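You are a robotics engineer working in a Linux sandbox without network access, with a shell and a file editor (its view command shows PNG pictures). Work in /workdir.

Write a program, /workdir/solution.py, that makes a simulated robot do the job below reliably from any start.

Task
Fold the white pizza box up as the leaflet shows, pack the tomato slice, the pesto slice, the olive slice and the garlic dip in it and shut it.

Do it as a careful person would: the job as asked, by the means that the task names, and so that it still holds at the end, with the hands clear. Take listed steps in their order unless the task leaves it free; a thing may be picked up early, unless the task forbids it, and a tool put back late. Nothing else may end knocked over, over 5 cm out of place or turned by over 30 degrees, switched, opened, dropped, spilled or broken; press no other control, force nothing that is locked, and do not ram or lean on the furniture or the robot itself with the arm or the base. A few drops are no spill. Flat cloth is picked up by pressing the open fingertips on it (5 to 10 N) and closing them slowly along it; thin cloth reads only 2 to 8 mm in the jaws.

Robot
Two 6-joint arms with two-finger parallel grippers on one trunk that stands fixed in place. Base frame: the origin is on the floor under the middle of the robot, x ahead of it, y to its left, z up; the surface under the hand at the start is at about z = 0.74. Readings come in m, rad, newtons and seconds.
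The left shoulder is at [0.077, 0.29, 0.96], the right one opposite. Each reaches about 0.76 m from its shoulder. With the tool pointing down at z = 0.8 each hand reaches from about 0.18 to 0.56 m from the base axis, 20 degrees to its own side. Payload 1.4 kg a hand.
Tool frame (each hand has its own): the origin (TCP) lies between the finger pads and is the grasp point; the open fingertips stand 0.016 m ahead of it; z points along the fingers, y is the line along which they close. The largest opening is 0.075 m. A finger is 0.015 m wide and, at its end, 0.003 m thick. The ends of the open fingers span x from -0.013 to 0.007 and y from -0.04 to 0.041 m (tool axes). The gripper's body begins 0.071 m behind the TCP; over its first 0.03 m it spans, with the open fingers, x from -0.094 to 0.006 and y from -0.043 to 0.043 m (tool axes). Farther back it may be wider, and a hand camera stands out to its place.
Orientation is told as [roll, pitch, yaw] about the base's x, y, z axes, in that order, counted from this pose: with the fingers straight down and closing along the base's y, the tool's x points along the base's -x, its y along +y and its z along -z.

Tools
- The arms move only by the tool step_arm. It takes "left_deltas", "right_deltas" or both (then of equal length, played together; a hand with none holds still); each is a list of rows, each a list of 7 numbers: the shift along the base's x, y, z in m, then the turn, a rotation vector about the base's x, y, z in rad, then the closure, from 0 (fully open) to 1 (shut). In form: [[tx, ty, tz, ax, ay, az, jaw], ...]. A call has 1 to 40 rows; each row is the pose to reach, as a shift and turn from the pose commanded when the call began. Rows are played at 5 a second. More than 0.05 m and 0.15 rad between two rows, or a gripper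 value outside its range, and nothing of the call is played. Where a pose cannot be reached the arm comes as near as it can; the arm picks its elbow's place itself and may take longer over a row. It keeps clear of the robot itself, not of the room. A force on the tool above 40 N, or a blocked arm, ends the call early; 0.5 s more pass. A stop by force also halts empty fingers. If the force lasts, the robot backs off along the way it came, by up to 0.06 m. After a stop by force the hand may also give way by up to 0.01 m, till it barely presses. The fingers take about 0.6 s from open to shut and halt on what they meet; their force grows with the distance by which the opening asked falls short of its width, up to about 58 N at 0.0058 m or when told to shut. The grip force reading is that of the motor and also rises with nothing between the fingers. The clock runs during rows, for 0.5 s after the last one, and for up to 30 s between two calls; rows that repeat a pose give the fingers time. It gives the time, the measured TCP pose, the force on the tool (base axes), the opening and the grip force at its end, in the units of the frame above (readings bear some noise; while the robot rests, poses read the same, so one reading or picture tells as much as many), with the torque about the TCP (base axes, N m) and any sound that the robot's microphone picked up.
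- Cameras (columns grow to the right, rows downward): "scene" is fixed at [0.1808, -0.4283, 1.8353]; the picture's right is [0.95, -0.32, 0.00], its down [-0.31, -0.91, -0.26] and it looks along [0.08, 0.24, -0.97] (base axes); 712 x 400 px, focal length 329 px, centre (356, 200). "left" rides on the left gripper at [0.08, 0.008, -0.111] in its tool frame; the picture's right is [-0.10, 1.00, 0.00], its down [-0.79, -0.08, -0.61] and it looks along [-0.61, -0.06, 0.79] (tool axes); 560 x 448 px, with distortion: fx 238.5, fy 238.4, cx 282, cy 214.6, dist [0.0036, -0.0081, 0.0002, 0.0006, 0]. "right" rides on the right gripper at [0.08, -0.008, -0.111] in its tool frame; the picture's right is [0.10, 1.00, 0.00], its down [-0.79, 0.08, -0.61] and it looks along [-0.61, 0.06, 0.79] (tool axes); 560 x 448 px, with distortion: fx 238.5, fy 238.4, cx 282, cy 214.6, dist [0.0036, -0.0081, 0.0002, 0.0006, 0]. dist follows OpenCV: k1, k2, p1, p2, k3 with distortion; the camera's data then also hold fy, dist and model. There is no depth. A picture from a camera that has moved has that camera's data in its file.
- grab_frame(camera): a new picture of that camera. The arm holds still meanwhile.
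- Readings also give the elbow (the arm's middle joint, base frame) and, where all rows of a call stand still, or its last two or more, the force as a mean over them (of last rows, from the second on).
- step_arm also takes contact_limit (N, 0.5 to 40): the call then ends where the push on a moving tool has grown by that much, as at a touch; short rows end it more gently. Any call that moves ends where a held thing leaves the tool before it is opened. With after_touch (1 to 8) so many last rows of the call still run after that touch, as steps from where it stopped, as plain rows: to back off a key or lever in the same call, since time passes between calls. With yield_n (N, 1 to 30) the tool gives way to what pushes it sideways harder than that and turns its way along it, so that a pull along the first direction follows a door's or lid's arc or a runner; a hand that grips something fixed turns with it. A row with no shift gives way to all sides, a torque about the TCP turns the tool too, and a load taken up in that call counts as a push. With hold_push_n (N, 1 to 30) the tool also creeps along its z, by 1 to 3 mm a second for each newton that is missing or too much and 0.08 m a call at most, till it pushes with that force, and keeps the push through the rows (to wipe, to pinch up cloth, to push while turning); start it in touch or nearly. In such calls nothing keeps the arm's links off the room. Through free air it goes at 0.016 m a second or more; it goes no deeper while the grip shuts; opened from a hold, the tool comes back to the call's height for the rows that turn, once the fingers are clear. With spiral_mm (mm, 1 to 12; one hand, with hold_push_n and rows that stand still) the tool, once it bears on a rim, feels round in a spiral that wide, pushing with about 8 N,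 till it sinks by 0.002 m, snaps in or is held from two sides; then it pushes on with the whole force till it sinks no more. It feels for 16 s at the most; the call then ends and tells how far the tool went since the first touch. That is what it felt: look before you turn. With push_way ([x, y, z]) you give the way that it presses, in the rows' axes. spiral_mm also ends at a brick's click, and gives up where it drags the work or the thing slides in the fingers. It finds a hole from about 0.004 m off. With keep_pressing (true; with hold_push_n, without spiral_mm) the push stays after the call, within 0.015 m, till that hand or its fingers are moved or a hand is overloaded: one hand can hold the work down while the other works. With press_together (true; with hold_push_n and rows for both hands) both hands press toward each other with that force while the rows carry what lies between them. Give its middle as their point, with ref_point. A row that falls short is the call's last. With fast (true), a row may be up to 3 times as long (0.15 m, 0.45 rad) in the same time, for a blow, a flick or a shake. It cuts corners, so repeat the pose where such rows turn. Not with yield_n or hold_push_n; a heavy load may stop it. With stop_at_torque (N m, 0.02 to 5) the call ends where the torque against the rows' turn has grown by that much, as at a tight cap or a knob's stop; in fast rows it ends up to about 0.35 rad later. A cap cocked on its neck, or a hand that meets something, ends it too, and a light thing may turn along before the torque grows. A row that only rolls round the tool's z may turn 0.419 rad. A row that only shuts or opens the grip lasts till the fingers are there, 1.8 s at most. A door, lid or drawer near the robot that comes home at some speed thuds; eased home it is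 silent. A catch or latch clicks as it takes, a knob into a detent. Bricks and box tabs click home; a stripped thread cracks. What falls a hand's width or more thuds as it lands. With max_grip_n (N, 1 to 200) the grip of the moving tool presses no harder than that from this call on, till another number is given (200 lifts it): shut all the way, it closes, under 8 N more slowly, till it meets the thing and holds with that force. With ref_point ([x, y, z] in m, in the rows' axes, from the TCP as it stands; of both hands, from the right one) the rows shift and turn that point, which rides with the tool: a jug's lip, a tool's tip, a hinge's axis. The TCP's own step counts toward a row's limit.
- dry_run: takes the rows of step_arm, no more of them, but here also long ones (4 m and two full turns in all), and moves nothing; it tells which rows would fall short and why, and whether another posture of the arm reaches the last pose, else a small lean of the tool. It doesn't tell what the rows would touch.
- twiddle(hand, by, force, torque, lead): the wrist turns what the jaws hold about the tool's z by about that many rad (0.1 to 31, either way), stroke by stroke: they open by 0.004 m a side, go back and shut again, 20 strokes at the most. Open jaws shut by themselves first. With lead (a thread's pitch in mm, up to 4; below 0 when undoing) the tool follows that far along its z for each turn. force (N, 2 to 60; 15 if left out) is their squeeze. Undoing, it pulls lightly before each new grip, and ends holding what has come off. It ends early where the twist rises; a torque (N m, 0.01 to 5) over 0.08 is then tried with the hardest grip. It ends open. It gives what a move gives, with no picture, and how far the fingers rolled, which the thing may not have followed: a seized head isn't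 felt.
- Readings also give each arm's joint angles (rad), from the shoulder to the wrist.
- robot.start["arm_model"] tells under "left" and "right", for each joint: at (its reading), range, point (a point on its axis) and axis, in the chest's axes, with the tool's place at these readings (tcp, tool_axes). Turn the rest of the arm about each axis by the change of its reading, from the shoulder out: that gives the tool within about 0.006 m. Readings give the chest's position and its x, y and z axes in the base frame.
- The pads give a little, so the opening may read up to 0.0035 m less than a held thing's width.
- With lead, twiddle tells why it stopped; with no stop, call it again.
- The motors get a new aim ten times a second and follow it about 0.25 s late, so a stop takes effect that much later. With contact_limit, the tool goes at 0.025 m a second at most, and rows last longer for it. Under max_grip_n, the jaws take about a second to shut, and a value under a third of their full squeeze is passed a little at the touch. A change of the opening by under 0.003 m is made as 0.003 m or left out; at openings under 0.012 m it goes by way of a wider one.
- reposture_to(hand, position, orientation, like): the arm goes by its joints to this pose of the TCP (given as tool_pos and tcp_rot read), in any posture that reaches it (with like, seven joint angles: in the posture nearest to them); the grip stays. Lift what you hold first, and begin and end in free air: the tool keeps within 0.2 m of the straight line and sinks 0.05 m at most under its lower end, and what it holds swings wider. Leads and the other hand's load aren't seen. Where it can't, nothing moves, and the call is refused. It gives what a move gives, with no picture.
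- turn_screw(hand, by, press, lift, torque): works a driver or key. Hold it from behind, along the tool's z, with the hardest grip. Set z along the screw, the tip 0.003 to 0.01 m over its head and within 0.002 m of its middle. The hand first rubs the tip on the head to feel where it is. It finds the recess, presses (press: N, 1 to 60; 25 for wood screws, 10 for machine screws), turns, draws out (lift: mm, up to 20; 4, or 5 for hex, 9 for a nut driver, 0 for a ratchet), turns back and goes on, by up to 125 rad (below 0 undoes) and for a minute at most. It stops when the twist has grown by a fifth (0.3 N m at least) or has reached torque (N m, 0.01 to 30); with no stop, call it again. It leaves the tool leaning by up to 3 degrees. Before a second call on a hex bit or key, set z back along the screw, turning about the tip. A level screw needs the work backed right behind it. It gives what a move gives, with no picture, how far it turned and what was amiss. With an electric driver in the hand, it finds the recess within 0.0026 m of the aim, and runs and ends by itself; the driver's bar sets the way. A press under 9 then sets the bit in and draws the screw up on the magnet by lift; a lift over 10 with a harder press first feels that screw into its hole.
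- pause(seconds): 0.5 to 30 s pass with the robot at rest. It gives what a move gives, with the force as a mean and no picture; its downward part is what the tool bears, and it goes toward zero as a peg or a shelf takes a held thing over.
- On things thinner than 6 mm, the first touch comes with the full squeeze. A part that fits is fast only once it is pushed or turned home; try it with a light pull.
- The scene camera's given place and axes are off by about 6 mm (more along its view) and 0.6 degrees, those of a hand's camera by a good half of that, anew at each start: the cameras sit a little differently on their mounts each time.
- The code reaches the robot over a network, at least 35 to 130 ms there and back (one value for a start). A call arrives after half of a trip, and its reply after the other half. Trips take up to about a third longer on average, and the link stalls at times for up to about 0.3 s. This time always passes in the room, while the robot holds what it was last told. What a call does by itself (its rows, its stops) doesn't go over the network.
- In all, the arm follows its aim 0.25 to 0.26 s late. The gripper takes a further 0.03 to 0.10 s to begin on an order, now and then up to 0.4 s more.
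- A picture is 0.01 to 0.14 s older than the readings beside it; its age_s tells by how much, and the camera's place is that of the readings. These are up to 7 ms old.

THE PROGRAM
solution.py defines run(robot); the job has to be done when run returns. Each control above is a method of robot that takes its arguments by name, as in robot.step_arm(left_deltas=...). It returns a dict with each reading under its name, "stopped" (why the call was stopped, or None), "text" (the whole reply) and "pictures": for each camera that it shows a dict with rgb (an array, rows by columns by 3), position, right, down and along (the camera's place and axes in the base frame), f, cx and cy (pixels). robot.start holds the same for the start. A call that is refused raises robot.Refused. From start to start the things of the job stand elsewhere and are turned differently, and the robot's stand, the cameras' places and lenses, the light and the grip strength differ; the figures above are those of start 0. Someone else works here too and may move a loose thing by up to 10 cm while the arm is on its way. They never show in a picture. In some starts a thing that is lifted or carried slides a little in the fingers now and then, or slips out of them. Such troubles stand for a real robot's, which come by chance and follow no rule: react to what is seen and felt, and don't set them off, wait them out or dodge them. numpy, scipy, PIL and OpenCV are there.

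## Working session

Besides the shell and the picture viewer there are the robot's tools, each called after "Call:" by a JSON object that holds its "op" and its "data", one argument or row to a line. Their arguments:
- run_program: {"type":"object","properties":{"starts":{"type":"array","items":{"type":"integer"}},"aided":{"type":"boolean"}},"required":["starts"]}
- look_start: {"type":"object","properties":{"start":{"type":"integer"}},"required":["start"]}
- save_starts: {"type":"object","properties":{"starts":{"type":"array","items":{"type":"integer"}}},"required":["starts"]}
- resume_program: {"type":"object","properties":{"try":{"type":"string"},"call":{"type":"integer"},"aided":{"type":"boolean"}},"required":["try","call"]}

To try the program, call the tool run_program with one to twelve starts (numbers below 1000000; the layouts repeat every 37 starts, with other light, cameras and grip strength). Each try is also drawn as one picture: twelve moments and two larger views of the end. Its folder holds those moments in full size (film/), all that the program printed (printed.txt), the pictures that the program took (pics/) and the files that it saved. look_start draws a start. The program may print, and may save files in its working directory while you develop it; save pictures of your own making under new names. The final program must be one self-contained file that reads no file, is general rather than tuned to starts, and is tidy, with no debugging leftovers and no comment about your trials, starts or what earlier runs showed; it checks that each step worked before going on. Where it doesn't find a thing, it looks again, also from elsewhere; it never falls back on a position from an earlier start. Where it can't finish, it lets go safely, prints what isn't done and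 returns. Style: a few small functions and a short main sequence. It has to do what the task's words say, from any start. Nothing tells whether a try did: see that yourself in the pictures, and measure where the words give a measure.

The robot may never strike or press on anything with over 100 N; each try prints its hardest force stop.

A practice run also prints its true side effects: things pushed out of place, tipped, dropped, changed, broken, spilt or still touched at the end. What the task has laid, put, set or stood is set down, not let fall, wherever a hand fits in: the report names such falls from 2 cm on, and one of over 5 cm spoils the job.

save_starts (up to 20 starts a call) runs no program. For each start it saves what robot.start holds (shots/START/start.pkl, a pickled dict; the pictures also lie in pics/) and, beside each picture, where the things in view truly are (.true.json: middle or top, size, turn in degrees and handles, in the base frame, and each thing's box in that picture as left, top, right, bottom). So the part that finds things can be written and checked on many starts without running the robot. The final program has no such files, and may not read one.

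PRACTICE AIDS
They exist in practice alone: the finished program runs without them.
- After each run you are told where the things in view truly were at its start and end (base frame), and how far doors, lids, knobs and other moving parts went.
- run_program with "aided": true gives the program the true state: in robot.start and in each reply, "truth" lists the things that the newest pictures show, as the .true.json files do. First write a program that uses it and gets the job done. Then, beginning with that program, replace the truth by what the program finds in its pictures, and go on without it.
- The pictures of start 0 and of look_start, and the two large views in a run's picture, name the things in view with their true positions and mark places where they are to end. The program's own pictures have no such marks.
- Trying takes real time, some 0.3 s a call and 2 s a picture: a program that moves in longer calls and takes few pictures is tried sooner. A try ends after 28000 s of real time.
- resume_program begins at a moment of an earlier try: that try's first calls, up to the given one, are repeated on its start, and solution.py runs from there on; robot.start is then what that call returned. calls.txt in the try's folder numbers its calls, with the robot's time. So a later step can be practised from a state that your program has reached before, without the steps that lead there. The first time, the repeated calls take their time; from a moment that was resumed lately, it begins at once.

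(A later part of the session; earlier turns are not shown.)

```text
truly, at the end (base frame, m): white pizza box middle [0.379, -0.097, 0.741], turned -178.0 degrees; tomato slice middle [0.435, -0.122, 0.752], turned 1.0 degrees; white pizza box inside top [0.379, -0.099, 0.743], turned -178.0 degrees; pesto slice middle [0.324, -0.127, 0.752], turned 1.0 degrees; olive slice middle [0.377, -0.076, 0.752], turned -177.0 degrees; garlic dip middle [0.381, -0.167, 0.754], turned -149.0 degrees; white pizza box right back ear middle [0.319, -0.193, 0.768], turned to 89.6 degrees (shut 90.0, open 0.0); white pizza box back wall middle [0.381, -0.194, 0.768], turned to 89.4 degrees (shut 90.0, open 0.0); white pizza box left back ear middle [0.444, -0.189, 0.768], turned to 89.6 degrees (shut 90.0, open 0.0); white pizza box right lid wing middle [0.292, -0.103, 0.77], turned to 90.2 degrees (shut 90.0, open 0.0); white pizza box lid middle [0.379, -0.103, 0.791], turned to 92.5 degrees (shut 90.0, open 0.0); white pizza box right side middle [0.287, -0.1, 0.768], turned to 89.5 degrees (shut 90.0, open 0.0); white pizza box wall top middle [0.376, -0.004, 0.795], turned to 86.6 degrees (shut 90.0, open 0.0); white pizza box right front ear middle [0.313, -0.006, 0.768], turned to 89.6 degrees (shut 90.0, open 0.0); white pizza box front wall middle [0.376, -0.001, 0.768], turned to 89.5 degrees (shut 90.0, open 0.0); white pizza box inner wall middle [0.376, -0.008, 0.769], turned to 92.6 degrees (shut 90.0, open 0.0)
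truly, parts that move: white pizza box right side turns from 90 (shut) to 0 (open) degrees: 0 at the start, 0 to 145.7 on the way, 89.5 at the end; white pizza box right back ear turns from 90 (shut) to 0 (open) degrees: 0 at the start, -21.8 to 148 on the way, 89.6 at the end; white pizza box right front ear turns from 90 (shut) to 0 (open) degrees: -0 at the start, -21.5 to 147.5 on the way, 89.6 at the end; white pizza box back wall turns from 90 (shut) to 0 (open) degrees: -0 at the start, -0.3 to 89.4 on the way, 89.4 at the end; white pizza box front wall turns from 90 (shut) to 0 (open) degrees: -0 at the start, -0.1 to 90.6 on the way, 89.5 at the end; white pizza box wall top turns from 90 (shut) to 0 (open) degrees: -0 at the start, -0.1 to 88.8 on the way, 86.6 at the end; white pizza box right lid wing turns from 90 (shut) to 0 (open) degrees: 0 at the start, 0 to 151.6 on the way, 90.2 at the end; white pizza box inner wall turns from 90 (shut) to 0 (open) degrees: 0 at the start, 0 to 124.8 on the way, 92.6 at the end
=======================================================================================================================================================================================================================================================================================================================================================================================================================================================================================================================================================================================================================================================================================================================================================================================================================================================================================================================================================================================================================================================================================================================================================================================================================================================================================================================================================================================================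============================================================================================================================================================================================================================================================================================================================================================================================================================================================================================================================================================================================================================================================================================================================================================================================================================================================================================================================================================================================================================================================================================================================================================================================

start 87: the program ran to its end; ended at 1402 s after 569 calls; force stops 1, the hardest at 40 N; side effects: none; picture: runs/087_start87/film.png
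truly, at the start (base frame, m): white pizza box middle [0.474, -0.077, 0.741], turned 159.0 degrees; tomato slice middle [0.337, 0.147, 0.749], turned -81.0 degrees; white pizza box inside top [0.473, -0.079, 0.743], turned 159.0 degrees; pesto slice middle [0.378, 0.3, 0.749], turned -5.0 degrees; olive slice middle [0.679, 0.194, 0.749], turned 92.0 degrees; garlic dip middle [0.564, 0.331, 0.751], turned 96.0 degrees; white pizza box right side middle [0.364, -0.034, 0.741], turned to 0.0 degrees (shut 90.0, open 0.0); white pizza box right back ear middle [0.319, -0.148, 0.741], turned to 0.0 degrees (shut 90.0, open 0.0); white pizza box right front ear middle [0.408, 0.08, 0.741], turned to -0.0 degrees (shut 90.0, open 0.0); white pizza box back wall middle [0.429, -0.192, 0.741], turned to -0.0 degrees (shut 90.0, open 0.0); white pizza box right lid wing middle [0.284, -0.266, 0.741], turned to 0.0 degrees (shut 90.0, open 0.0); white pizza box front wall middle [0.519, 0.038, 0.741], turned to -0.0 degrees (shut 90.0, open 0.0); white pizza box wall top middle [0.529, 0.066, 0.741], turned to -0.0 degrees (shut 90.0, open 0.0); white pizza box inner wall middle [0.54, 0.093, 0.741], turned to -0.0 degrees (shut 90.0, open 0.0); white pizza box lid middle [0.386, -0.302, 0.741], turned to 0.0 degrees (shut 90.0, open 0.0); white pizza box left side middle [0.584, -0.12, 0.741], turned to 0.0 degrees (shut 90.0, open 0.0)
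truly, at the end (base frame, m): white pizza box middle [0.403, -0.086, 0.741], turned -177.0 degrees; tomato slice middle [0.46, -0.109, 0.752], turned -176.0 degrees; white pizza box inside top [0.403, -0.088, 0.743], turned -177.0 degrees; pesto slice middle [0.351, -0.115, 0.752], turned 4.0 degrees; olive slice middle [0.4, -0.064, 0.752], turned 4.0 degrees; garlic dip middle [0.407, -0.155, 0.754], turned 68.0 degrees; white pizza box right back ear middle [0.346, -0.183, 0.768], turned to 89.5 degrees (shut 90.0, open 0.0); white pizza box back wall middle [0.409, -0.184, 0.768], turned to 87.5 degrees (shut 90.0, open 0.0); white pizza box left back ear middle [0.471, -0.176, 0.768], turned to 89.5 degrees (shut 90.0, open 0.0); white pizza box right lid wing middle [0.316, -0.095, 0.776], turned to 90.3 degrees (shut 90.0, open 0.0); white pizza box lid middle [0.403, -0.094, 0.796], turned to 91.3 degrees (shut 90.0, open 0.0); white pizza box right side middle [0.311, -0.092, 0.768], turned to 89.6 degrees (shut 90.0, open 0.0); white pizza box wall top middle [0.397, 0.007, 0.795], turned to 77.6 degrees (shut 90.0, open 0.0); white pizza box right front ear middle [0.335, 0.003, 0.768], turned to 89.6 degrees (shut 90.0, open 0.0); white pizza box front wall middle [0.397, 0.01, 0.768], turned to 89.6 degrees (shut 90.0, open 0.0); white pizza box inner wall middle [0.397, 0.003, 0.77], turned to 101.4 degrees (shut 90.0, open 0.0)
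truly, parts that move: white pizza box right side turns from 90 (shut) to 0 (open) degrees: 0 at the start, 0 to 139.7 on the way, 89.6 at the end; white pizza box right back ear turns from 90 (shut) to 0 (open) degrees: 0 at the start, -7.7 to 149.6 on the way, 89.5 at the end; white pizza box right front ear turns from 90 (shut) to 0 (open) degrees: -0 at the start, -7.5 to 146.9 on the way, 89.6 at the end; white pizza box back wall turns from 90 (shut) to 0 (open) degrees: -0 at the start, -0.3 to 87.5 on the way, 87.5 at the end; white pizza box right lid wing turns from 90 (shut) to 0 (open) degrees: 0 at the start, 0 to 152.2 on the way, 90.3 at the end; white pizza box front wall turns from 90 (shut) to 0 (open) degrees: -0 at the start, -0.1 to 90.6 on the way, 89.6 at the end; white pizza box wall top turns from 90 (shut) to 0 (open) degrees: -0 at the start, -0.1 to 79.7 on the way, 77.6 at the end; white pizza box inner wall turns from 90 (shut) to 0 (open) degrees: -0 at the start, -0.1 to 123.9 on the way, 101.4 at the end
==================================================================================================================================================================================================================================================================================================================================================================================================================================================================================================================================================================================================================================================================================================================================================================================================================================================================================================================================================================================================================================================================================================================================================================================================================================================================================================================================================================================================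=================================================================================================================================================================================================================================================================================================================================================================================================================================================================================================================================================================================================================================================================================================================================================================================================================================================================================================================================================================================================================================================================================================================================================================================================

start 89: the program ran to its end; ended at 1560 s after 616 calls; force stops 2, the hardest at 47 N; side effects: none; picture: runs/087_start89/film.png
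truly, at the start (base frame, m): white pizza box middle [0.393, -0.274, 0.741], turned -162.0 degrees; tomato slice middle [0.282, 0.219, 0.749], turned -92.0 degrees; white pizza box inside top [0.394, -0.276, 0.743], turned -162.0 degrees; pesto slice middle [0.266, 0.038, 0.749], turned -163.0 degrees; olive slice middle [0.47, 0.021, 0.749], turned -68.0 degrees; garlic dip middle [0.397, 0.125, 0.751], turned 91.0 degrees; white pizza box right side middle [0.28, -0.31, 0.741], turned to 0.0 degrees (shut 90.0, open 0.0); white pizza box right front ear middle [0.244, -0.193, 0.741], turned to 0.0 degrees (shut 90.0, open 0.0); white pizza box front wall middle [0.356, -0.157, 0.741], turned to 0.0 degrees (shut 90.0, open 0.0); white pizza box wall top middle [0.347, -0.128, 0.742], turned to -0.0 degrees (shut 90.0, open 0.0); white pizza box inner wall middle [0.338, -0.1, 0.742], turned to 0.0 degrees (shut 90.0, open 0.0); white pizza box right back ear middle [0.318, -0.427, 0.741], turned to 0.0 degrees (shut 90.0, open 0.0); white pizza box left side middle [0.506, -0.239, 0.741], turned to 0.0 degrees (shut 90.0, open 0.0); white pizza box back wall middle [0.43, -0.392, 0.741], turned to 0.0 degrees (shut 90.0, open 0.0); white pizza box left front ear middle [0.469, -0.122, 0.742], turned to -0.0 degrees (shut 90.0, open 0.0); white pizza box left back ear middle [0.543, -0.355, 0.741], turned to 0.0 degrees (shut 90.0, open 0.0)
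truly, at the end (base frame, m): white pizza box middle [0.403, -0.041, 0.741], turned -180.0 degrees; tomato slice middle [0.457, -0.063, 0.752], turned 180.0 degrees; white pizza box inside top [0.403, -0.043, 0.743], turned -180.0 degrees; pesto slice middle [0.348, -0.067, 0.752], turned -179.0 degrees; olive slice middle [0.405, -0.014, 0.752], turned -180.0 degrees; garlic dip middle [0.404, -0.11, 0.754], turned 45.0 degrees; white pizza box lid flap middle [0.404, -0.295, 0.921], turned to 71.1 degrees (shut 90.0, open 0.0); white pizza box right lid wing middle [0.317, -0.233, 0.849], turned to 89.3 degrees (shut 90.0, open 0.0); white pizza box lid middle [0.404, -0.246, 0.832], turned to 25.7 degrees (shut 90.0, open 0.0); white pizza box left lid wing middle [0.492, -0.232, 0.849], turned to 86.5 degrees (shut 90.0, open 0.0); white pizza box wall top middle [0.402, 0.052, 0.795], turned to 77.6 degrees (shut 90.0, open 0.0); white pizza box right back ear middle [0.341, -0.137, 0.769], turned to 86.3 degrees (shut 90.0, open 0.0); white pizza box back wall middle [0.403, -0.162, 0.752], turned to 23.7 degrees (shut 90.0, open 0.0); white pizza box front wall middle [0.402, 0.055, 0.768], turned to 89.6 degrees (shut 90.0, open 0.0); white pizza box inner wall middle [0.402, 0.048, 0.77], turned to 101.5 degrees (shut 90.0, open 0.0); white pizza box left back ear middle [0.466, -0.134, 0.769], turned to 90.1 degrees (shut 90.0, open 0.0)
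truly, parts that move: white pizza box right side turns from 90 (shut) to 0 (open) degrees: 0 at the start, 0 to 147.6 on the way, 88.9 at the end; white pizza box right front ear turns from 90 (shut) to 0 (open) degrees: 0 at the start, -27.1 to 149.1 on the way, 89.6 at the end; white pizza box front wall turns from 90 (shut) to 0 (open) degrees: 0 at the start, -0.1 to 90.5 on the way, 89.6 at the end; white pizza box wall top turns from 90 (shut) to 0 (open) degrees: -0 at the start, -0.1 to 79.7 on the way, 77.6 at the end; white pizza box inner wall turns from 90 (shut) to 0 (open) degrees: 0 at the start, -0.2 to 122 on the way, 101.5 at the end; white pizza box right back ear turns from 90 (shut) to 0 (open) degrees: 0 at the start, -27.4 to 145.4 on the way, 86.3 at the end; white pizza box left side turns from 90 (shut) to 0 (open) degrees: 0 at the start, 0 to 139.5 on the way, 88.7 at the end; white pizza box back wall turns from 90 (shut) to 0 (open) degrees: 0 at the start, -0.5 to 23.7 on the way, 23.7 at the end
===========================================================================================================================================================================================================================================================================================================================================================================================================================================================================================================================================================================================================================================================================================================================================================================================================================================================================================================================================================================================================================================================================================================================================================================================================================================================================================================================================================================================================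========================================================================================================================================================================================================================================================================================================================================================================================================================================================================================================================================================================================================================================================================================================================================================================================================================================================================================================================================================================================================================================================================================================================================================================================

start 92: the program ran to its end; ended at 1457 s after 602 calls; force stops 1, the hardest at 40 N; side effects: none; picture: runs/087_start92/film.png
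truly, at the start (base frame, m): white pizza box middle [0.377, -0.317, 0.741], turned -161.0 degrees; tomato slice middle [0.291, 0.06, 0.749], turned -95.0 degrees; white pizza box inside top [0.377, -0.318, 0.743], turned -161.0 degrees; pesto slice middle [0.245, 0.135, 0.749], turned -89.0 degrees; olive slice middle [0.355, 0.252, 0.749], turned -110.0 degrees; garlic dip middle [0.491, -0.005, 0.751], turned -28.0 degrees; white pizza box front wall middle [0.337, -0.2, 0.741], turned to -0.0 degrees (shut 90.0, open 0.0); white pizza box wall top middle [0.328, -0.171, 0.741], turned to -0.0 degrees (shut 90.0, open 0.0); white pizza box inner wall middle [0.319, -0.144, 0.741], turned to -0.0 degrees (shut 90.0, open 0.0); white pizza box right front ear middle [0.226, -0.238, 0.741], turned to -0.0 degrees (shut 90.0, open 0.0); white pizza box left front ear middle [0.449, -0.163, 0.741], turned to -0.0 degrees (shut 90.0, open 0.0); white pizza box right side middle [0.264, -0.354, 0.741], turned to 0.0 degrees (shut 90.0, open 0.0); white pizza box left side middle [0.489, -0.279, 0.741], turned to 0.0 degrees (shut 90.0, open 0.0); white pizza box back wall middle [0.416, -0.434, 0.741], turned to -0.0 degrees (shut 90.0, open 0.0); white pizza box right back ear middle [0.304, -0.47, 0.741], turned to 0.0 degrees (shut 90.0, open 0.0); white pizza box left back ear middle [0.527, -0.395, 0.741], turned to 0.0 degrees (shut 90.0, open 0.0)
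truly, at the end (base frame, m): white pizza box middle [0.385, -0.089, 0.741], turned -178.0 degrees; tomato slice middle [0.441, -0.112, 0.752], turned -177.0 degrees; white pizza box inside top [0.385, -0.091, 0.743], turned -178.0 degrees; pesto slice middle [0.331, -0.117, 0.752], turned -177.0 degrees; olive slice middle [0.382, -0.065, 0.752], turned -177.0 degrees; garlic dip middle [0.386, -0.158, 0.754], turned -73.0 degrees; white pizza box right back ear middle [0.326, -0.185, 0.768], turned to 89.5 degrees (shut 90.0, open 0.0); white pizza box back wall middle [0.388, -0.187, 0.768], turned to 87.5 degrees (shut 90.0, open 0.0); white pizza box left back ear middle [0.45, -0.181, 0.768], turned to 89.5 degrees (shut 90.0, open 0.0); white pizza box right lid wing middle [0.298, -0.096, 0.775], turned to 89.6 degrees (shut 90.0, open 0.0); white pizza box lid middle [0.385, -0.097, 0.796], turned to 91.5 degrees (shut 90.0, open 0.0); white pizza box right side middle [0.293, -0.093, 0.768], turned to 89.5 degrees (shut 90.0, open 0.0); white pizza box wall top middle [0.382, 0.004, 0.795], turned to 86.9 degrees (shut 90.0, open 0.0); white pizza box right front ear middle [0.319, 0.002, 0.768], turned to 89.6 degrees (shut 90.0, open 0.0); white pizza box front wall middle [0.381, 0.007, 0.768], turned to 89.5 degrees (shut 90.0, open 0.0); white pizza box inner wall middle [0.382, 0.0, 0.769], turned to 92.3 degrees (shut 90.0, open 0.0)
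truly, parts that move: white pizza box front wall turns from 90 (shut) to 0 (open) degrees: -0 at the start, -0.1 to 90.6 on the way, 89.5 at the end; white pizza box wall top turns from 90 (shut) to 0 (open) degrees: -0 at the start, -0 to 89.1 on the way, 86.9 at the end; white pizza box inner wall turns from 90 (shut) to 0 (open) degrees: -0 at the start, -0 to 124.1 on the way, 92.3 at the end; white pizza box right front ear turns from 90 (shut) to 0 (open) degrees: -0 at the start, -11.5 to 146.9 on the way, 89.6 at the end; white pizza box left front ear turns from 90 (shut) to 0 (open) degrees: -0 at the start, -9.6 to 148.3 on the way, 89.6 at the end; white pizza box right side turns from 90 (shut) to 0 (open) degrees: 0 at the start, 0 to 141.6 on the way, 89.5 at the end; white pizza box left side turns from 90 (shut) to 0 (open) degrees: 0 at the start, 0 to 140.7 on the way, 89.5 at the end; white pizza box back wall turns from 90 (shut) to 0 (open) degrees: -0 at the start, -0.4 to 87.5 on the way, 87.5 at the end
==========================================================================================================================================================================================================================================================================================================================================================================================================================================================================================================================================================================================================================================================================================================================================================================================================================================================================================================================================================================================================================================================================================================================================================================================================================================================================================================================================================================================================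=========================================================================================================================================================================================================================================================================================================================================================================================================================================================================================================================================================================================================================================================================================================================================================================================================================================================================================================================================================================================================================================================================================================================================================================================

start 93: the program ran to its end; ended at 1454 s after 584 calls; force stops 0; side effects: none; picture: runs/087_start93/film.png
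truly, at the start (base frame, m): white pizza box middle [0.459, -0.08, 0.741], turned 156.0 degrees; tomato slice middle [0.55, 0.249, 0.749], turned 10.0 degrees; white pizza box inside top [0.458, -0.081, 0.743], turned 156.0 degrees; pesto slice middle [0.442, 0.277, 0.749], turned 25.0 degrees; olive slice middle [0.696, 0.218, 0.749], turned -58.0 degrees; garlic dip middle [0.402, 0.161, 0.751], turned 90.0 degrees; white pizza box right side middle [0.351, -0.031, 0.741], turned to 0.0 degrees (shut 90.0, open 0.0); white pizza box right back ear middle [0.301, -0.143, 0.741], turned to 0.0 degrees (shut 90.0, open 0.0); white pizza box right front ear middle [0.402, 0.081, 0.741], turned to -0.0 degrees (shut 90.0, open 0.0); white pizza box back wall middle [0.409, -0.192, 0.741], turned to -0.0 degrees (shut 90.0, open 0.0); white pizza box inner wall middle [0.534, 0.087, 0.741], turned to -0.0 degrees (shut 90.0, open 0.0); white pizza box right lid wing middle [0.26, -0.259, 0.741], turned to 0.0 degrees (shut 90.0, open 0.0); white pizza box wall top middle [0.522, 0.06, 0.741], turned to -0.0 degrees (shut 90.0, open 0.0); white pizza box front wall middle [0.51, 0.033, 0.741], turned to -0.0 degrees (shut 90.0, open 0.0); white pizza box lid middle [0.36, -0.3, 0.741], turned to 0.0 degrees (shut 90.0, open 0.0); white pizza box left side middle [0.567, -0.128, 0.741], turned to 0.0 degrees (shut 90.0, open 0.0)
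truly, at the end (base frame, m): white pizza box middle [0.389, -0.092, 0.741], turned -179.0 degrees; tomato slice middle [0.448, -0.118, 0.752], turned 1.0 degrees; white pizza box inside top [0.389, -0.093, 0.743], turned -179.0 degrees; pesto slice middle [0.337, -0.122, 0.752], turned 2.0 degrees; olive slice middle [0.391, -0.072, 0.752], turned -179.0 degrees; garlic dip middle [0.391, -0.161, 0.754], turned 48.0 degrees; white pizza box right back ear middle [0.329, -0.186, 0.768], turned to 90.6 degrees (shut 90.0, open 0.0); white pizza box back wall middle [0.391, -0.188, 0.768], turned to 90.5 degrees (shut 90.0, open 0.0); white pizza box left back ear middle [0.454, -0.183, 0.768], turned to 90.7 degrees (shut 90.0, open 0.0); white pizza box right lid wing middle [0.301, -0.095, 0.77], turned to 88.0 degrees (shut 90.0, open 0.0); white pizza box right side middle [0.297, -0.094, 0.768], turned to 89.5 degrees (shut 90.0, open 0.0); white pizza box lid middle [0.389, -0.096, 0.791], turned to 91.6 degrees (shut 90.0, open 0.0); white pizza box wall top middle [0.387, 0.002, 0.795], turned to 86.4 degrees (shut 90.0, open 0.0); white pizza box right front ear middle [0.325, 0.0, 0.768], turned to 89.6 degrees (shut 90.0, open 0.0); white pizza box front wall middle [0.387, 0.005, 0.768], turned to 89.5 degrees (shut 90.0, open 0.0); white pizza box inner wall middle [0.387, -0.002, 0.769], turned to 92.8 degrees (shut 90.0, open 0.0)
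truly, parts that move: white pizza box right side turns from 90 (shut) to 0 (open) degrees: 0 at the start, 0 to 142.5 on the way, 89.5 at the end; white pizza box right back ear turns from 90 (shut) to 0 (open) degrees: 0 at the start, -13.6 to 146.9 on the way, 90.6 at the end; white pizza box right front ear turns from 90 (shut) to 0 (open) degrees: -0 at the start, -13.4 to 143.5 on the way, 89.6 at the end; white pizza box back wall turns from 90 (shut) to 0 (open) degrees: -0 at the start, -0.2 to 90.5 on the way, 90.5 at the end; white pizza box inner wall turns from 90 (shut) to 0 (open) degrees: -0 at the start, -0.1 to 124.9 on the way, 92.8 at the end; white pizza box right lid wing turns from 90 (shut) to 0 (open) degrees: 0 at the start, 0 to 147.7 on the way, 88 at the end; white pizza box wall top turns from 90 (shut) to 0 (open) degrees: -0 at the start, -0 to 88.7 on the way, 86.4 at the end; white pizza box front wall turns from 90 (shut) to 0 (open) degrees: -0 at the start, -0.1 to 90.6 on the way, 89.5 at the end
=====================================================================================================================================================================================================================================================================================================================================================================================================================================================================================================================================================================================================================================================================================================================================================================================================================================================================================================================================================================================================================================================================================================================================================================================================================================================================================================================================================================================================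==============================================================================================================================================================================================================================================================================================================================================================================================================================================================================================================================================================================================================================================================================================================================================================================================================================================================================================================================================================================================================================================================================================================================================================================================

start 77: the program ran to its end; ended at 1747 s after 666 calls; force stops 0; side effects: none; picture: runs/087_start77/film.png
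truly, at the start (base frame, m): white pizza box middle [0.371, -0.167, 0.741], turned 173.0 degrees; tomato slice middle [0.384, 0.117, 0.749], turned 44.0 degrees; white pizza box inside top [0.371, -0.169, 0.743], turned 173.0 degrees; pesto slice middle [0.499, 0.233, 0.749], turned 179.0 degrees; olive slice middle [0.355, 0.332, 0.749], turned -27.0 degrees; garlic dip middle [0.623, 0.24, 0.751], turned -133.0 degrees; white pizza box right front ear middle [0.268, -0.032, 0.741], turned to -0.0 degrees (shut 90.0, open 0.0); white pizza box right side middle [0.254, -0.153, 0.741], turned to -0.0 degrees (shut 90.0, open 0.0); white pizza box inner wall middle [0.393, 0.014, 0.741], turned to -0.0 degrees (shut 90.0, open 0.0); white pizza box front wall middle [0.386, -0.045, 0.741], turned to -0.0 degrees (shut 90.0, open 0.0); white pizza box wall top middle [0.389, -0.015, 0.741], turned to -0.0 degrees (shut 90.0, open 0.0); white pizza box right back ear middle [0.24, -0.275, 0.741], turned to 0.0 degrees (shut 90.0, open 0.0); white pizza box left front ear middle [0.503, -0.06, 0.741], turned to -0.0 degrees (shut 90.0, open 0.0); white pizza box back wall middle [0.357, -0.29, 0.741], turned to -0.0 degrees (shut 90.0, open 0.0); white pizza box left side middle [0.489, -0.181, 0.741], turned to 0.0 degrees (shut 90.0, open 0.0); white pizza box left back ear middle [0.474, -0.303, 0.741], turned to 0.0 degrees (shut 90.0, open 0.0)
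truly, at the end (base frame, m): white pizza box middle [0.39, -0.091, 0.741], turned -179.0 degrees; tomato slice middle [0.448, -0.118, 0.752], turned 0.0 degrees; white pizza box inside top [0.39, -0.093, 0.743], turned -179.0 degrees; pesto slice middle [0.338, -0.119, 0.752], turned -179.0 degrees; olive slice middle [0.391, -0.072, 0.752], turned -179.0 degrees; garlic dip middle [0.392, -0.16, 0.754], turned 179.0 degrees; white pizza box right back ear middle [0.329, -0.185, 0.768], turned to 89.5 degrees (shut 90.0, open 0.0); white pizza box back wall middle [0.391, -0.189, 0.768], turned to 87.5 degrees (shut 90.0, open 0.0); white pizza box left back ear middle [0.453, -0.184, 0.768], turned to 89.5 degrees (shut 90.0, open 0.0); white pizza box right lid wing middle [0.303, -0.095, 0.775], turned to 90.5 degrees (shut 90.0, open 0.0); white pizza box lid middle [0.39, -0.098, 0.796], turned to 91.5 degrees (shut 90.0, open 0.0); white pizza box right side middle [0.298, -0.092, 0.768], turned to 89.5 degrees (shut 90.0, open 0.0); white pizza box wall top middle [0.389, 0.003, 0.795], turned to 89.1 degrees (shut 90.0, open 0.0); white pizza box right front ear middle [0.327, 0.002, 0.768], turned to 89.6 degrees (shut 90.0, open 0.0); white pizza box front wall middle [0.389, 0.006, 0.768], turned to 89.5 degrees (shut 90.0, open 0.0); white pizza box inner wall middle [0.389, -0.001, 0.769], turned to 90.1 degrees (shut 90.0, open 0.0)
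truly, parts that move: white pizza box right front ear turns from 90 (shut) to 0 (open) degrees: -0 at the start, -17.6 to 146.3 on the way, 89.6 at the end; white pizza box right side turns from 90 (shut) to 0 (open) degrees: -0 at the start, -0 to 144.1 on the way, 89.5 at the end; white pizza box inner wall turns from 90 (shut) to 0 (open) degrees: -0 at the start, -0.2 to 111 on the way, 90.1 at the end; white pizza box front wall turns from 90 (shut) to 0 (open) degrees: -0 at the start, -0.2 to 90.5 on the way, 89.5 at the end; white pizza box wall top turns from 90 (shut) to 0 (open) degrees: -0 at the start, -0.1 to 93.6 on the way, 89.1 at the end; white pizza box right back ear turns from 90 (shut) to 0 (open) degrees: 0 at the start, -17.9 to 146.6 on the way, 89.5 at the end; white pizza box left front ear turns from 90 (shut) to 0 (open) degrees: -0 at the start, -10.7 to 149.9 on the way, 89.6 at the end; white pizza box back wall turns from 90 (shut) to 0 (open) degrees: -0 at the start, -0.2 to 87.5 on the way, 87.5 at the end
============================================================================================================================================================================================================================================================================================================================================================================================================================================================================================================================================================================================================================================================================================================================================================================================================================================================================================================================================================================================================================================================================================================================================================================================================================================================================================================================================================================================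=======================================================================================================================================================================================================================================================================================================================================================================================================================================================================================================================================================================================================================================================================================================================================================================================================================================================================================================================================================================================================================================================================================================================================================================================================

start 86: the program ran to its end; ended at 1409 s after 540 calls; force stops 0; side effects: none; picture: runs/087_start86/film.png
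truly, at the start (base frame, m): white pizza box middle [0.491, -0.165, 0.741], turned 173.0 degrees; tomato slice middle [0.349, 0.11, 0.749], turned 122.0 degrees; white pizza box inside top [0.491, -0.167, 0.743], turned 173.0 degrees; pesto slice middle [0.313, 0.307, 0.749], turned 21.0 degrees; olive slice middle [0.508, 0.21, 0.749], turned 3.0 degrees; garlic dip middle [0.507, 0.346, 0.751], turned 65.0 degrees; white pizza box right front ear middle [0.388, -0.03, 0.741], turned to -0.0 degrees (shut 90.0, open 0.0); white pizza box right side middle [0.374, -0.152, 0.741], turned to 0.0 degrees (shut 90.0, open 0.0); white pizza box right back ear middle [0.36, -0.273, 0.741], turned to 0.0 degrees (shut 90.0, open 0.0); white pizza box front wall middle [0.506, -0.043, 0.741], turned to -0.0 degrees (shut 90.0, open 0.0); white pizza box wall top middle [0.509, -0.013, 0.741], turned to -0.0 degrees (shut 90.0, open 0.0); white pizza box inner wall middle [0.512, 0.016, 0.741], turned to -0.0 degrees (shut 90.0, open 0.0); white pizza box back wall middle [0.477, -0.288, 0.741], turned to -0.0 degrees (shut 90.0, open 0.0); white pizza box right lid wing middle [0.356, -0.396, 0.741], turned to 0.0 degrees (shut 90.0, open 0.0); white pizza box left front ear middle [0.623, -0.057, 0.741], turned to -0.0 degrees (shut 90.0, open 0.0)
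truly, at the end (base frame, m): white pizza box middle [0.394, -0.092, 0.741], turned -178.0 degrees; tomato slice middle [0.448, -0.117, 0.752], turned 3.0 degrees; white pizza box inside top [0.394, -0.094, 0.743], turned -178.0 degrees; pesto slice middle [0.341, -0.119, 0.752], turned 3.0 degrees; olive slice middle [0.393, -0.069, 0.752], turned 2.0 degrees; garlic dip middle [0.399, -0.16, 0.754], turned 38.0 degrees; white pizza box right back ear middle [0.335, -0.188, 0.768], turned to 89.6 degrees (shut 90.0, open 0.0); white pizza box back wall middle [0.398, -0.189, 0.768], turned to 89.6 degrees (shut 90.0, open 0.0); white pizza box left back ear middle [0.46, -0.183, 0.768], turned to 89.6 degrees (shut 90.0, open 0.0); white pizza box right lid wing middle [0.306, -0.098, 0.771], turned to 88.0 degrees (shut 90.0, open 0.0); white pizza box right side middle [0.302, -0.095, 0.768], turned to 89.5 degrees (shut 90.0, open 0.0); white pizza box lid middle [0.394, -0.097, 0.792], turned to 91.8 degrees (shut 90.0, open 0.0); white pizza box wall top middle [0.391, 0.001, 0.795], turned to 86.0 degrees (shut 90.0, open 0.0); white pizza box right front ear middle [0.328, -0.001, 0.768], turned to 89.6 degrees (shut 90.0, open 0.0); white pizza box front wall middle [0.391, 0.005, 0.768], turned to 89.5 degrees (shut 90.0, open 0.0); white pizza box inner wall middle [0.391, -0.002, 0.769], turned to 93.2 degrees (shut 90.0, open 0.0)
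truly, parts that move: white pizza box right front ear turns from 90 (shut) to 0 (open) degrees: -0 at the start, -4.8 to 142.6 on the way, 89.6 at the end; white pizza box right side turns from 90 (shut) to 0 (open) degrees: 0 at the start, 0 to 137.9 on the way, 89.5 at the end; white pizza box right back ear turns from 90 (shut) to 0 (open) degrees: 0 at the start, -4.9 to 148.5 on the way, 89.6 at the end; white pizza box front wall turns from 90 (shut) to 0 (open) degrees: -0 at the start, -0.2 to 90.6 on the way, 89.5 at the end; white pizza box wall top turns from 90 (shut) to 0 (open) degrees: -0 at the start, -0 to 87.1 on the way, 86 at the end; white pizza box inner wall turns from 90 (shut) to 0 (open) degrees: -0 at the start, -0 to 123.5 on the way, 93.2 at the end; white pizza box back wall turns from 90 (shut) to 0 (open) degrees: -0 at the start, -0.2 to 89.6 on the way, 89.6 at the end; white pizza box right lid wing turns from 90 (shut) to 0 (open) degrees: 0 at the start, 0 to 147.6 on the way, 88 at the end
===========================================================================================================================================================================================================================================================================================================================================================================================================================================================================================================================================================================================================================================================================================================================================================================================================================================================================================================================================================================================================================================================================================================================================================================================================================================================================================================================================================================================================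========================================================================================================================================================================================================================================================================================================================================================================================================================================================================================================================================================================================================================================================================================================================================================================================================================================================================================================================================================================================================================================================================================================================================================================================

start 91: the program ran to its end; ended at 1732 s after 668 calls; force stops 3, the hardest at 60 N; side effects: order slice3 broken; slice box lid is still touched; picture: runs/087_start91/film.png
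truly, at the start (base frame, m): white pizza box middle [0.411, -0.225, 0.741], turned -155.0 degrees; tomato slice middle [0.248, 0.057, 0.749], turned -168.0 degrees; white pizza box inside top [0.411, -0.226, 0.743], turned -155.0 degrees; pesto slice middle [0.299, 0.264, 0.749], turned 119.0 degrees; olive slice middle [0.444, 0.127, 0.749], turned -87.0 degrees; garlic dip middle [0.362, 0.039, 0.751], turned -154.0 degrees; white pizza box right side middle [0.304, -0.275, 0.741], turned to 0.0 degrees (shut 90.0, open 0.0); white pizza box front wall middle [0.359, -0.113, 0.741], turned to -0.0 degrees (shut 90.0, open 0.0); white pizza box right front ear middle [0.252, -0.164, 0.741], turned to -0.0 degrees (shut 90.0, open 0.0); white pizza box wall top middle [0.346, -0.086, 0.741], turned to -0.0 degrees (shut 90.0, open 0.0); white pizza box inner wall middle [0.333, -0.059, 0.741], turned to -0.0 degrees (shut 90.0, open 0.0); white pizza box left side middle [0.518, -0.175, 0.741], turned to 0.0 degrees (shut 90.0, open 0.0); white pizza box back wall middle [0.463, -0.337, 0.741], turned to -0.0 degrees (shut 90.0, open 0.0); white pizza box right back ear middle [0.356, -0.386, 0.741], turned to 0.0 degrees (shut 90.0, open 0.0); white pizza box left front ear middle [0.466, -0.064, 0.741], turned to -0.0 degrees (shut 90.0, open 0.0); white pizza box left back ear middle [0.57, -0.286, 0.741], turned to 0.0 degrees (shut 90.0, open 0.0)
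truly, at the end (base frame, m): white pizza box middle [0.346, 0.001, 0.741], turned -165.0 degrees; tomato slice middle [0.399, -0.015, 0.752], turned -163.0 degrees; white pizza box inside top [0.346, -0.001, 0.743], turned -165.0 degrees; pesto slice middle [0.302, -0.045, 0.752], turned 9.0 degrees; olive slice middle [0.314, 0.063, 0.785], turned -170.0 degrees; garlic dip middle [0.362, -0.065, 0.754], turned 171.0 degrees; white pizza box left lid wing middle [0.445, -0.033, 0.861], turned to 90.1 degrees (shut 90.0, open 0.0); white pizza box lid middle [0.366, -0.075, 0.868], turned to 58.9 degrees (shut 90.0, open 0.0); white pizza box left back ear middle [0.429, -0.074, 0.768], turned to 89.1 degrees (shut 90.0, open 0.0); white pizza box lid flap middle [0.349, -0.012, 0.94], turned to 79.2 degrees (shut 90.0, open 0.0); white pizza box back wall middle [0.374, -0.105, 0.765], turned to 60.2 degrees (shut 90.0, open 0.0); white pizza box left side middle [0.434, 0.024, 0.768], turned to 90.1 degrees (shut 90.0, open 0.0); white pizza box right lid wing middle [0.273, -0.079, 0.861], turned to 80.2 degrees (shut 90.0, open 0.0); white pizza box right back ear middle [0.309, -0.106, 0.769], turned to 88.2 degrees (shut 90.0, open 0.0); white pizza box right side middle [0.256, -0.022, 0.768], turned to 88.3 degrees (shut 90.0, open 0.0); white pizza box wall top middle [0.322, 0.091, 0.795], turned to 77.4 degrees (shut 90.0, open 0.0)
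truly, parts that move: white pizza box right side turns from 90 (shut) to 0 (open) degrees: 0 at the start, 0 to 138.2 on the way, 88.3 at the end; white pizza box front wall turns from 90 (shut) to 0 (open) degrees: -0 at the start, -0.1 to 90.6 on the way, 89.6 at the end; white pizza box right front ear turns from 90 (shut) to 0 (open) degrees: -0 at the start, -5.4 to 141.9 on the way, 89.6 at the end; white pizza box wall top turns from 90 (shut) to 0 (open) degrees: -0 at the start, -0.1 to 80 on the way, 77.4 at the end; white pizza box inner wall turns from 90 (shut) to 0 (open) degrees: -0 at the start, -0 to 122.9 on the way, 101 at the end; white pizza box left side turns from 90 (shut) to 0 (open) degrees: 0 at the start, 0 to 140.6 on the way, 90.1 at the end; white pizza box back wall turns from 90 (shut) to 0 (open) degrees: -0 at the start, -0.2 to 84.6 on the way, 60.2 at the end; white pizza box right back ear turns from 90 (shut) to 0 (open) degrees: 0 at the start, -5.5 to 151 on the way, 88.2 at the end
===============================================================================================================================================================================================================================================================================================================================================================================================================================================================================================================================================================================================================================================================================================================================================================================================================================================================================================================================================================================================================================================================================================================================================================================================================================================================================================================================================================================================================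====================================================================================================================================================================================================================================================================================================================================================================================================================================================================================================================================================================================================================================================================================================================================================================================================================================================================================================================================================================================================================================================================================================================================================================================

start 78: the program ran to its end; ended at 1433 s after 564 calls; force stops 1, the hardest at 40 N; side effects: none; picture: runs/087_start78/film.png
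truly, at the start (base frame, m): white pizza box middle [0.393, -0.185, 0.741], turned -149.0 degrees; tomato slice middle [0.492, 0.042, 0.749], turned -101.0 degrees; white pizza box inside top [0.394, -0.187, 0.743], turned -149.0 degrees; pesto slice middle [0.406, 0.303, 0.749], turned -42.0 degrees; olive slice middle [0.609, 0.149, 0.749], turned -101.0 degrees; garlic dip middle [0.36, 0.176, 0.751], turned 168.0 degrees; white pizza box right front ear middle [0.229, -0.14, 0.741], turned to -0.0 degrees (shut 90.0, open 0.0); white pizza box wall top middle [0.315, -0.054, 0.741], turned to -0.0 degrees (shut 90.0, open 0.0); white pizza box front wall middle [0.33, -0.079, 0.741], turned to -0.0 degrees (shut 90.0, open 0.0); white pizza box inner wall middle [0.3, -0.028, 0.741], turned to 0.0 degrees (shut 90.0, open 0.0); white pizza box left front ear middle [0.432, -0.02, 0.741], turned to -0.0 degrees (shut 90.0, open 0.0); white pizza box right side middle [0.291, -0.246, 0.741], turned to 0.0 degrees (shut 90.0, open 0.0); white pizza box left side middle [0.495, -0.125, 0.741], turned to 0.0 degrees (shut 90.0, open 0.0); white pizza box right back ear middle [0.354, -0.351, 0.741], turned to 0.0 degrees (shut 90.0, open 0.0); white pizza box back wall middle [0.456, -0.292, 0.741], turned to -0.0 degrees (shut 90.0, open 0.0); white pizza box left back ear middle [0.557, -0.231, 0.741], turned to 0.0 degrees (shut 90.0, open 0.0)
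truly, at the end (base frame, m): white pizza box middle [0.391, -0.09, 0.741], turned -179.0 degrees; tomato slice middle [0.447, -0.118, 0.752], turned -178.0 degrees; white pizza box inside top [0.391, -0.092, 0.743], turned -179.0 degrees; pesto slice middle [0.338, -0.114, 0.752], turned -179.0 degrees; olive slice middle [0.39, -0.068, 0.752], turned -178.0 degrees; garlic dip middle [0.391, -0.158, 0.754], turned 121.0 degrees; white pizza box right back ear middle [0.331, -0.185, 0.768], turned to 89.4 degrees (shut 90.0, open 0.0); white pizza box back wall middle [0.393, -0.188, 0.768], turned to 87.5 degrees (shut 90.0, open 0.0); white pizza box left back ear middle [0.456, -0.182, 0.768], turned to 89.5 degrees (shut 90.0, open 0.0); white pizza box right lid wing middle [0.304, -0.095, 0.777], turned to 88.5 degrees (shut 90.0, open 0.0); white pizza box lid middle [0.391, -0.097, 0.797], turned to 90.7 degrees (shut 90.0, open 0.0); white pizza box right side middle [0.3, -0.092, 0.768], turned to 89.5 degrees (shut 90.0, open 0.0); white pizza box wall top middle [0.389, 0.003, 0.795], turned to 77.7 degrees (shut 90.0, open 0.0); white pizza box right front ear middle [0.327, 0.002, 0.768], turned to 89.6 degrees (shut 90.0, open 0.0); white pizza box front wall middle [0.389, 0.007, 0.768], turned to 89.6 degrees (shut 90.0, open 0.0); white pizza box lid flap middle [0.389, -0.005, 0.778], turned to 88.7 degrees (shut 90.0, open 0.0)
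truly, parts that move: white pizza box right front ear turns from 90 (shut) to 0 (open) degrees: -0 at the start, -25.4 to 147.3 on the way, 89.6 at the end; white pizza box wall top turns from 90 (shut) to 0 (open) degrees: -0 at the start, -0.1 to 80.1 on the way, 77.7 at the end; white pizza box front wall turns from 90 (shut) to 0 (open) degrees: -0 at the start, -0.1 to 90.6 on the way, 89.6 at the end; white pizza box inner wall turns from 90 (shut) to 0 (open) degrees: 0 at the start, 0 to 125.9 on the way, 101.4 at the end; white pizza box left front ear turns from 90 (shut) to 0 (open) degrees: -0 at the start, -10.9 to 149.5 on the way, 89.6 at the end; white pizza box right side turns from 90 (shut) to 0 (open) degrees: 0 at the start, 0 to 146.7 on the way, 89.5 at the end; white pizza box left side turns from 90 (shut) to 0 (open) degrees: 0 at the start, 0 to 141.3 on the way, 89.6 at the end; white pizza box right back ear turns from 90 (shut) to 0 (open) degrees: 0 at the start, -25.6 to 146.7 on the way, 89.4 at the end
==================================================================================================================================================================================================================================================================================================================================================================================================================================================================================================================================================================================================================================================================================================================================================================================================================================================================================================================================================================================================================================================================================================================================================================================================================================================================================================================================================================================================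=================================================================================================================================================================================================================================================================================================================================================================================================================================================================================================================================================================================================================================================================================================================================================================================================================================================================================================================================================================================================================================================================================================================================================================================================
```

```bash
cd /workdir; ls; wc -l src/*; cat lg.sh
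```

```text
__pycache__
base.py
cal1.py
cal2.py
cal3.py
cal4.py
dev.py
e1.py
e2.py
e3.py
e4.py
e5.py
e6.py
e7.py
e8.py
e9.py
ed.py
final.py
flat.py
geo0.py
kin.py
lay.py
lg.sh
mk.sh
mont.py
mount.py
ov.py
p.sh
pics
prim.py
rect.py
runs
shots
smoke.py
solution.py
src
src_old1
src_old2
st1.py
start0
t1.py
t10.py
t11.py
t12.py
t13.py
t14.py
t15.py
t16.py
t17.py
t18.py
t19.py
t2.py
t20.py
t21.py
t22.py
t23.py
t24.py
t25.py
t26.py
t27.py
t28.py
t29.py
t3.py
t30.py
t31.py
t32.py
t4.py
t5.py
t6.py
t7.py
t8.py
t9.py
v
x0.py
x1.py
x2.py
x3.py
x4.py
x5.py
x6.py
x7.py
xr.py
  241 src/a_arm.py
   97 src/b_box.py
  269 src/c_see.py
  123 src/d_find.py
  205 src/e_job.py
  158 src/f_fold.py
  260 src/g_two.py
  252 src/h_food.py
   55 src/m_main.py
   59 src/y_dev.py
 1719 total
#!/bin/bash
# compact log: lg.sh RUN [from-tag]
for d in $(eval ls -d /workdir/runs/$1); do echo "### ${d##*/}"; grep -v '^=====' $d/printed.txt | python3 -c "
import sys,re
t=sys.stdin.read(); tag='$2'
if tag and tag in t: t=t[t.index(tag):]
out=[];cur=''
for l in t.split('\n'):
    m=re.match(r'(?:\{.*?\} )*(far side|near side|wall top|flap|far wing|near wing) -?\d+ \(.*?gap \S+ (.*?)top \d+ is (\S+) (.*?)-> (\S+) \| (\S+)',l)
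    if m: cur+=' %s%s/%s%s'%('!' if m[2] else '',m[3],m[6],'(%s)'%m[5] if m[6]=='nan' or abs(float(m[5])-float(m[6]))>5 else ''); continue
    if l.startswith('=='): p=l.split(); print('%s @%s%s'%(p[1][-12:],p[3],cur)); cur=''; continue
    l=re.sub(r' box-?\d+,-?\d+,-?\d+','',l); l=re.sub(r' +',' ',l)
    cur+=' ¦ '+l[:230]
print(cur)
"; done
```

```bash
cd /workdir; ./lg.sh 087_start89 "== creasenearwi" | sed -E 's/\{see[^}]*\} //g' | cut -c1-1400
```

```text
### 087_start89
creasenearwi @464
raise_lid @493 ¦ shifted [388.1 -90.6 2.6] | g75/0 F1,0,-1  ¦ hold 1.5 [ 0.4 -2.6 0.6] up [ 2.8 -5.6 -3.3] | nan 51 32 g2/50 F2,-2,0  ¦ -> 27 3 | 15 19 72 g73/0 F-2,1,0 
packgarlic @515 ¦ gar 0.23 moved [0.5 1. ] err [-17.5 3. ] gar 0.20 moved [0.3 0.5] err [-17.2 3.4] (30, 0, 0) gap 50.2/10.4 ¦ down 50.2/5.7 in box 0.32 pull [-4.2 -3.4] true [ 3 -67 14 44 0] ¦ in box 0.33 pull [-3.3 -1.6] true [ 1 -69 14 44 0]
packtomato @541 ¦ tom 0.25 moved [0.5 3.1] err [-17.6 4.8] tom 0.27 moved [-0.6 0.1] err [-18.2 4.9] (-15, 0, 0) gap 43.6/2.6 ¦ down 43.6/3.4 tom 0.29 moved [ 2.5 -4.3] err [-16.5 2.7] tom 0.31 moved [-0.8 -2.3] err [-17.4 0.4] (30, 0, 0) gap 47.2/3.2 ¦ down 46.9/1.0 in box 0.25 pull [-1.8 -5.3] true [ 55 -22 12 -1 0]
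packpesto @563 ¦ pes 0.29 moved [-0.8 3.3] err [-16.8 8.3] pes 0.29 moved [-0.3 -0.4] err [-17.1 7.8] (30, 0, 0) gap 43.6/3.4 ¦ down 43.6/2.9 in box 0.28 pull [-5.9 -3.5] true [-50 -23 12 0 0] ¦ in box 0.28 pull [-1.9 -1. ] true [-54 -26 12 0 0]
packolive @578 ¦ oli 0.27 moved [ 1.2 -3.6] err [-15.8 9.4] oli 0.26 moved [-0.3 -3.1] err [-16.2 6.3] (30, -24, 0) gap 43.6/2.5 ¦ down 43.6/2.8 in box 0.23 pull [-3.5 -4.5] true [ 2 26 12 0 0]
pack_all @578
 ¦ hold 5.2 [ 0.1 -1.2 1.8] [! 586 28 (right hand): the force on the tool passed its limit at 47 N ] seek right 56/313 -> 78/365 [ 4.5 19. 0.2] ¦ seek right 120/369 -> 90/279 [ 17.1 -52.7 -0.7] ¦ -> 119 54 | 24 26 71 86 89 g75/0 F0,0,1  ¦ MISHAP the lid does not stay shut | g75/0 F0,0,1  ¦  seek left 66/386 -> 56/258 [ -1.5 105.4 -0.8] ¦ seek left 29/245 -> 78/215 [-0. 51.4 -0.4] ¦ seek left 82/349 -> 94/339 [-0.2 20.7 -0.8] ¦ Not finished: the box is not to be seen ¦ 
```

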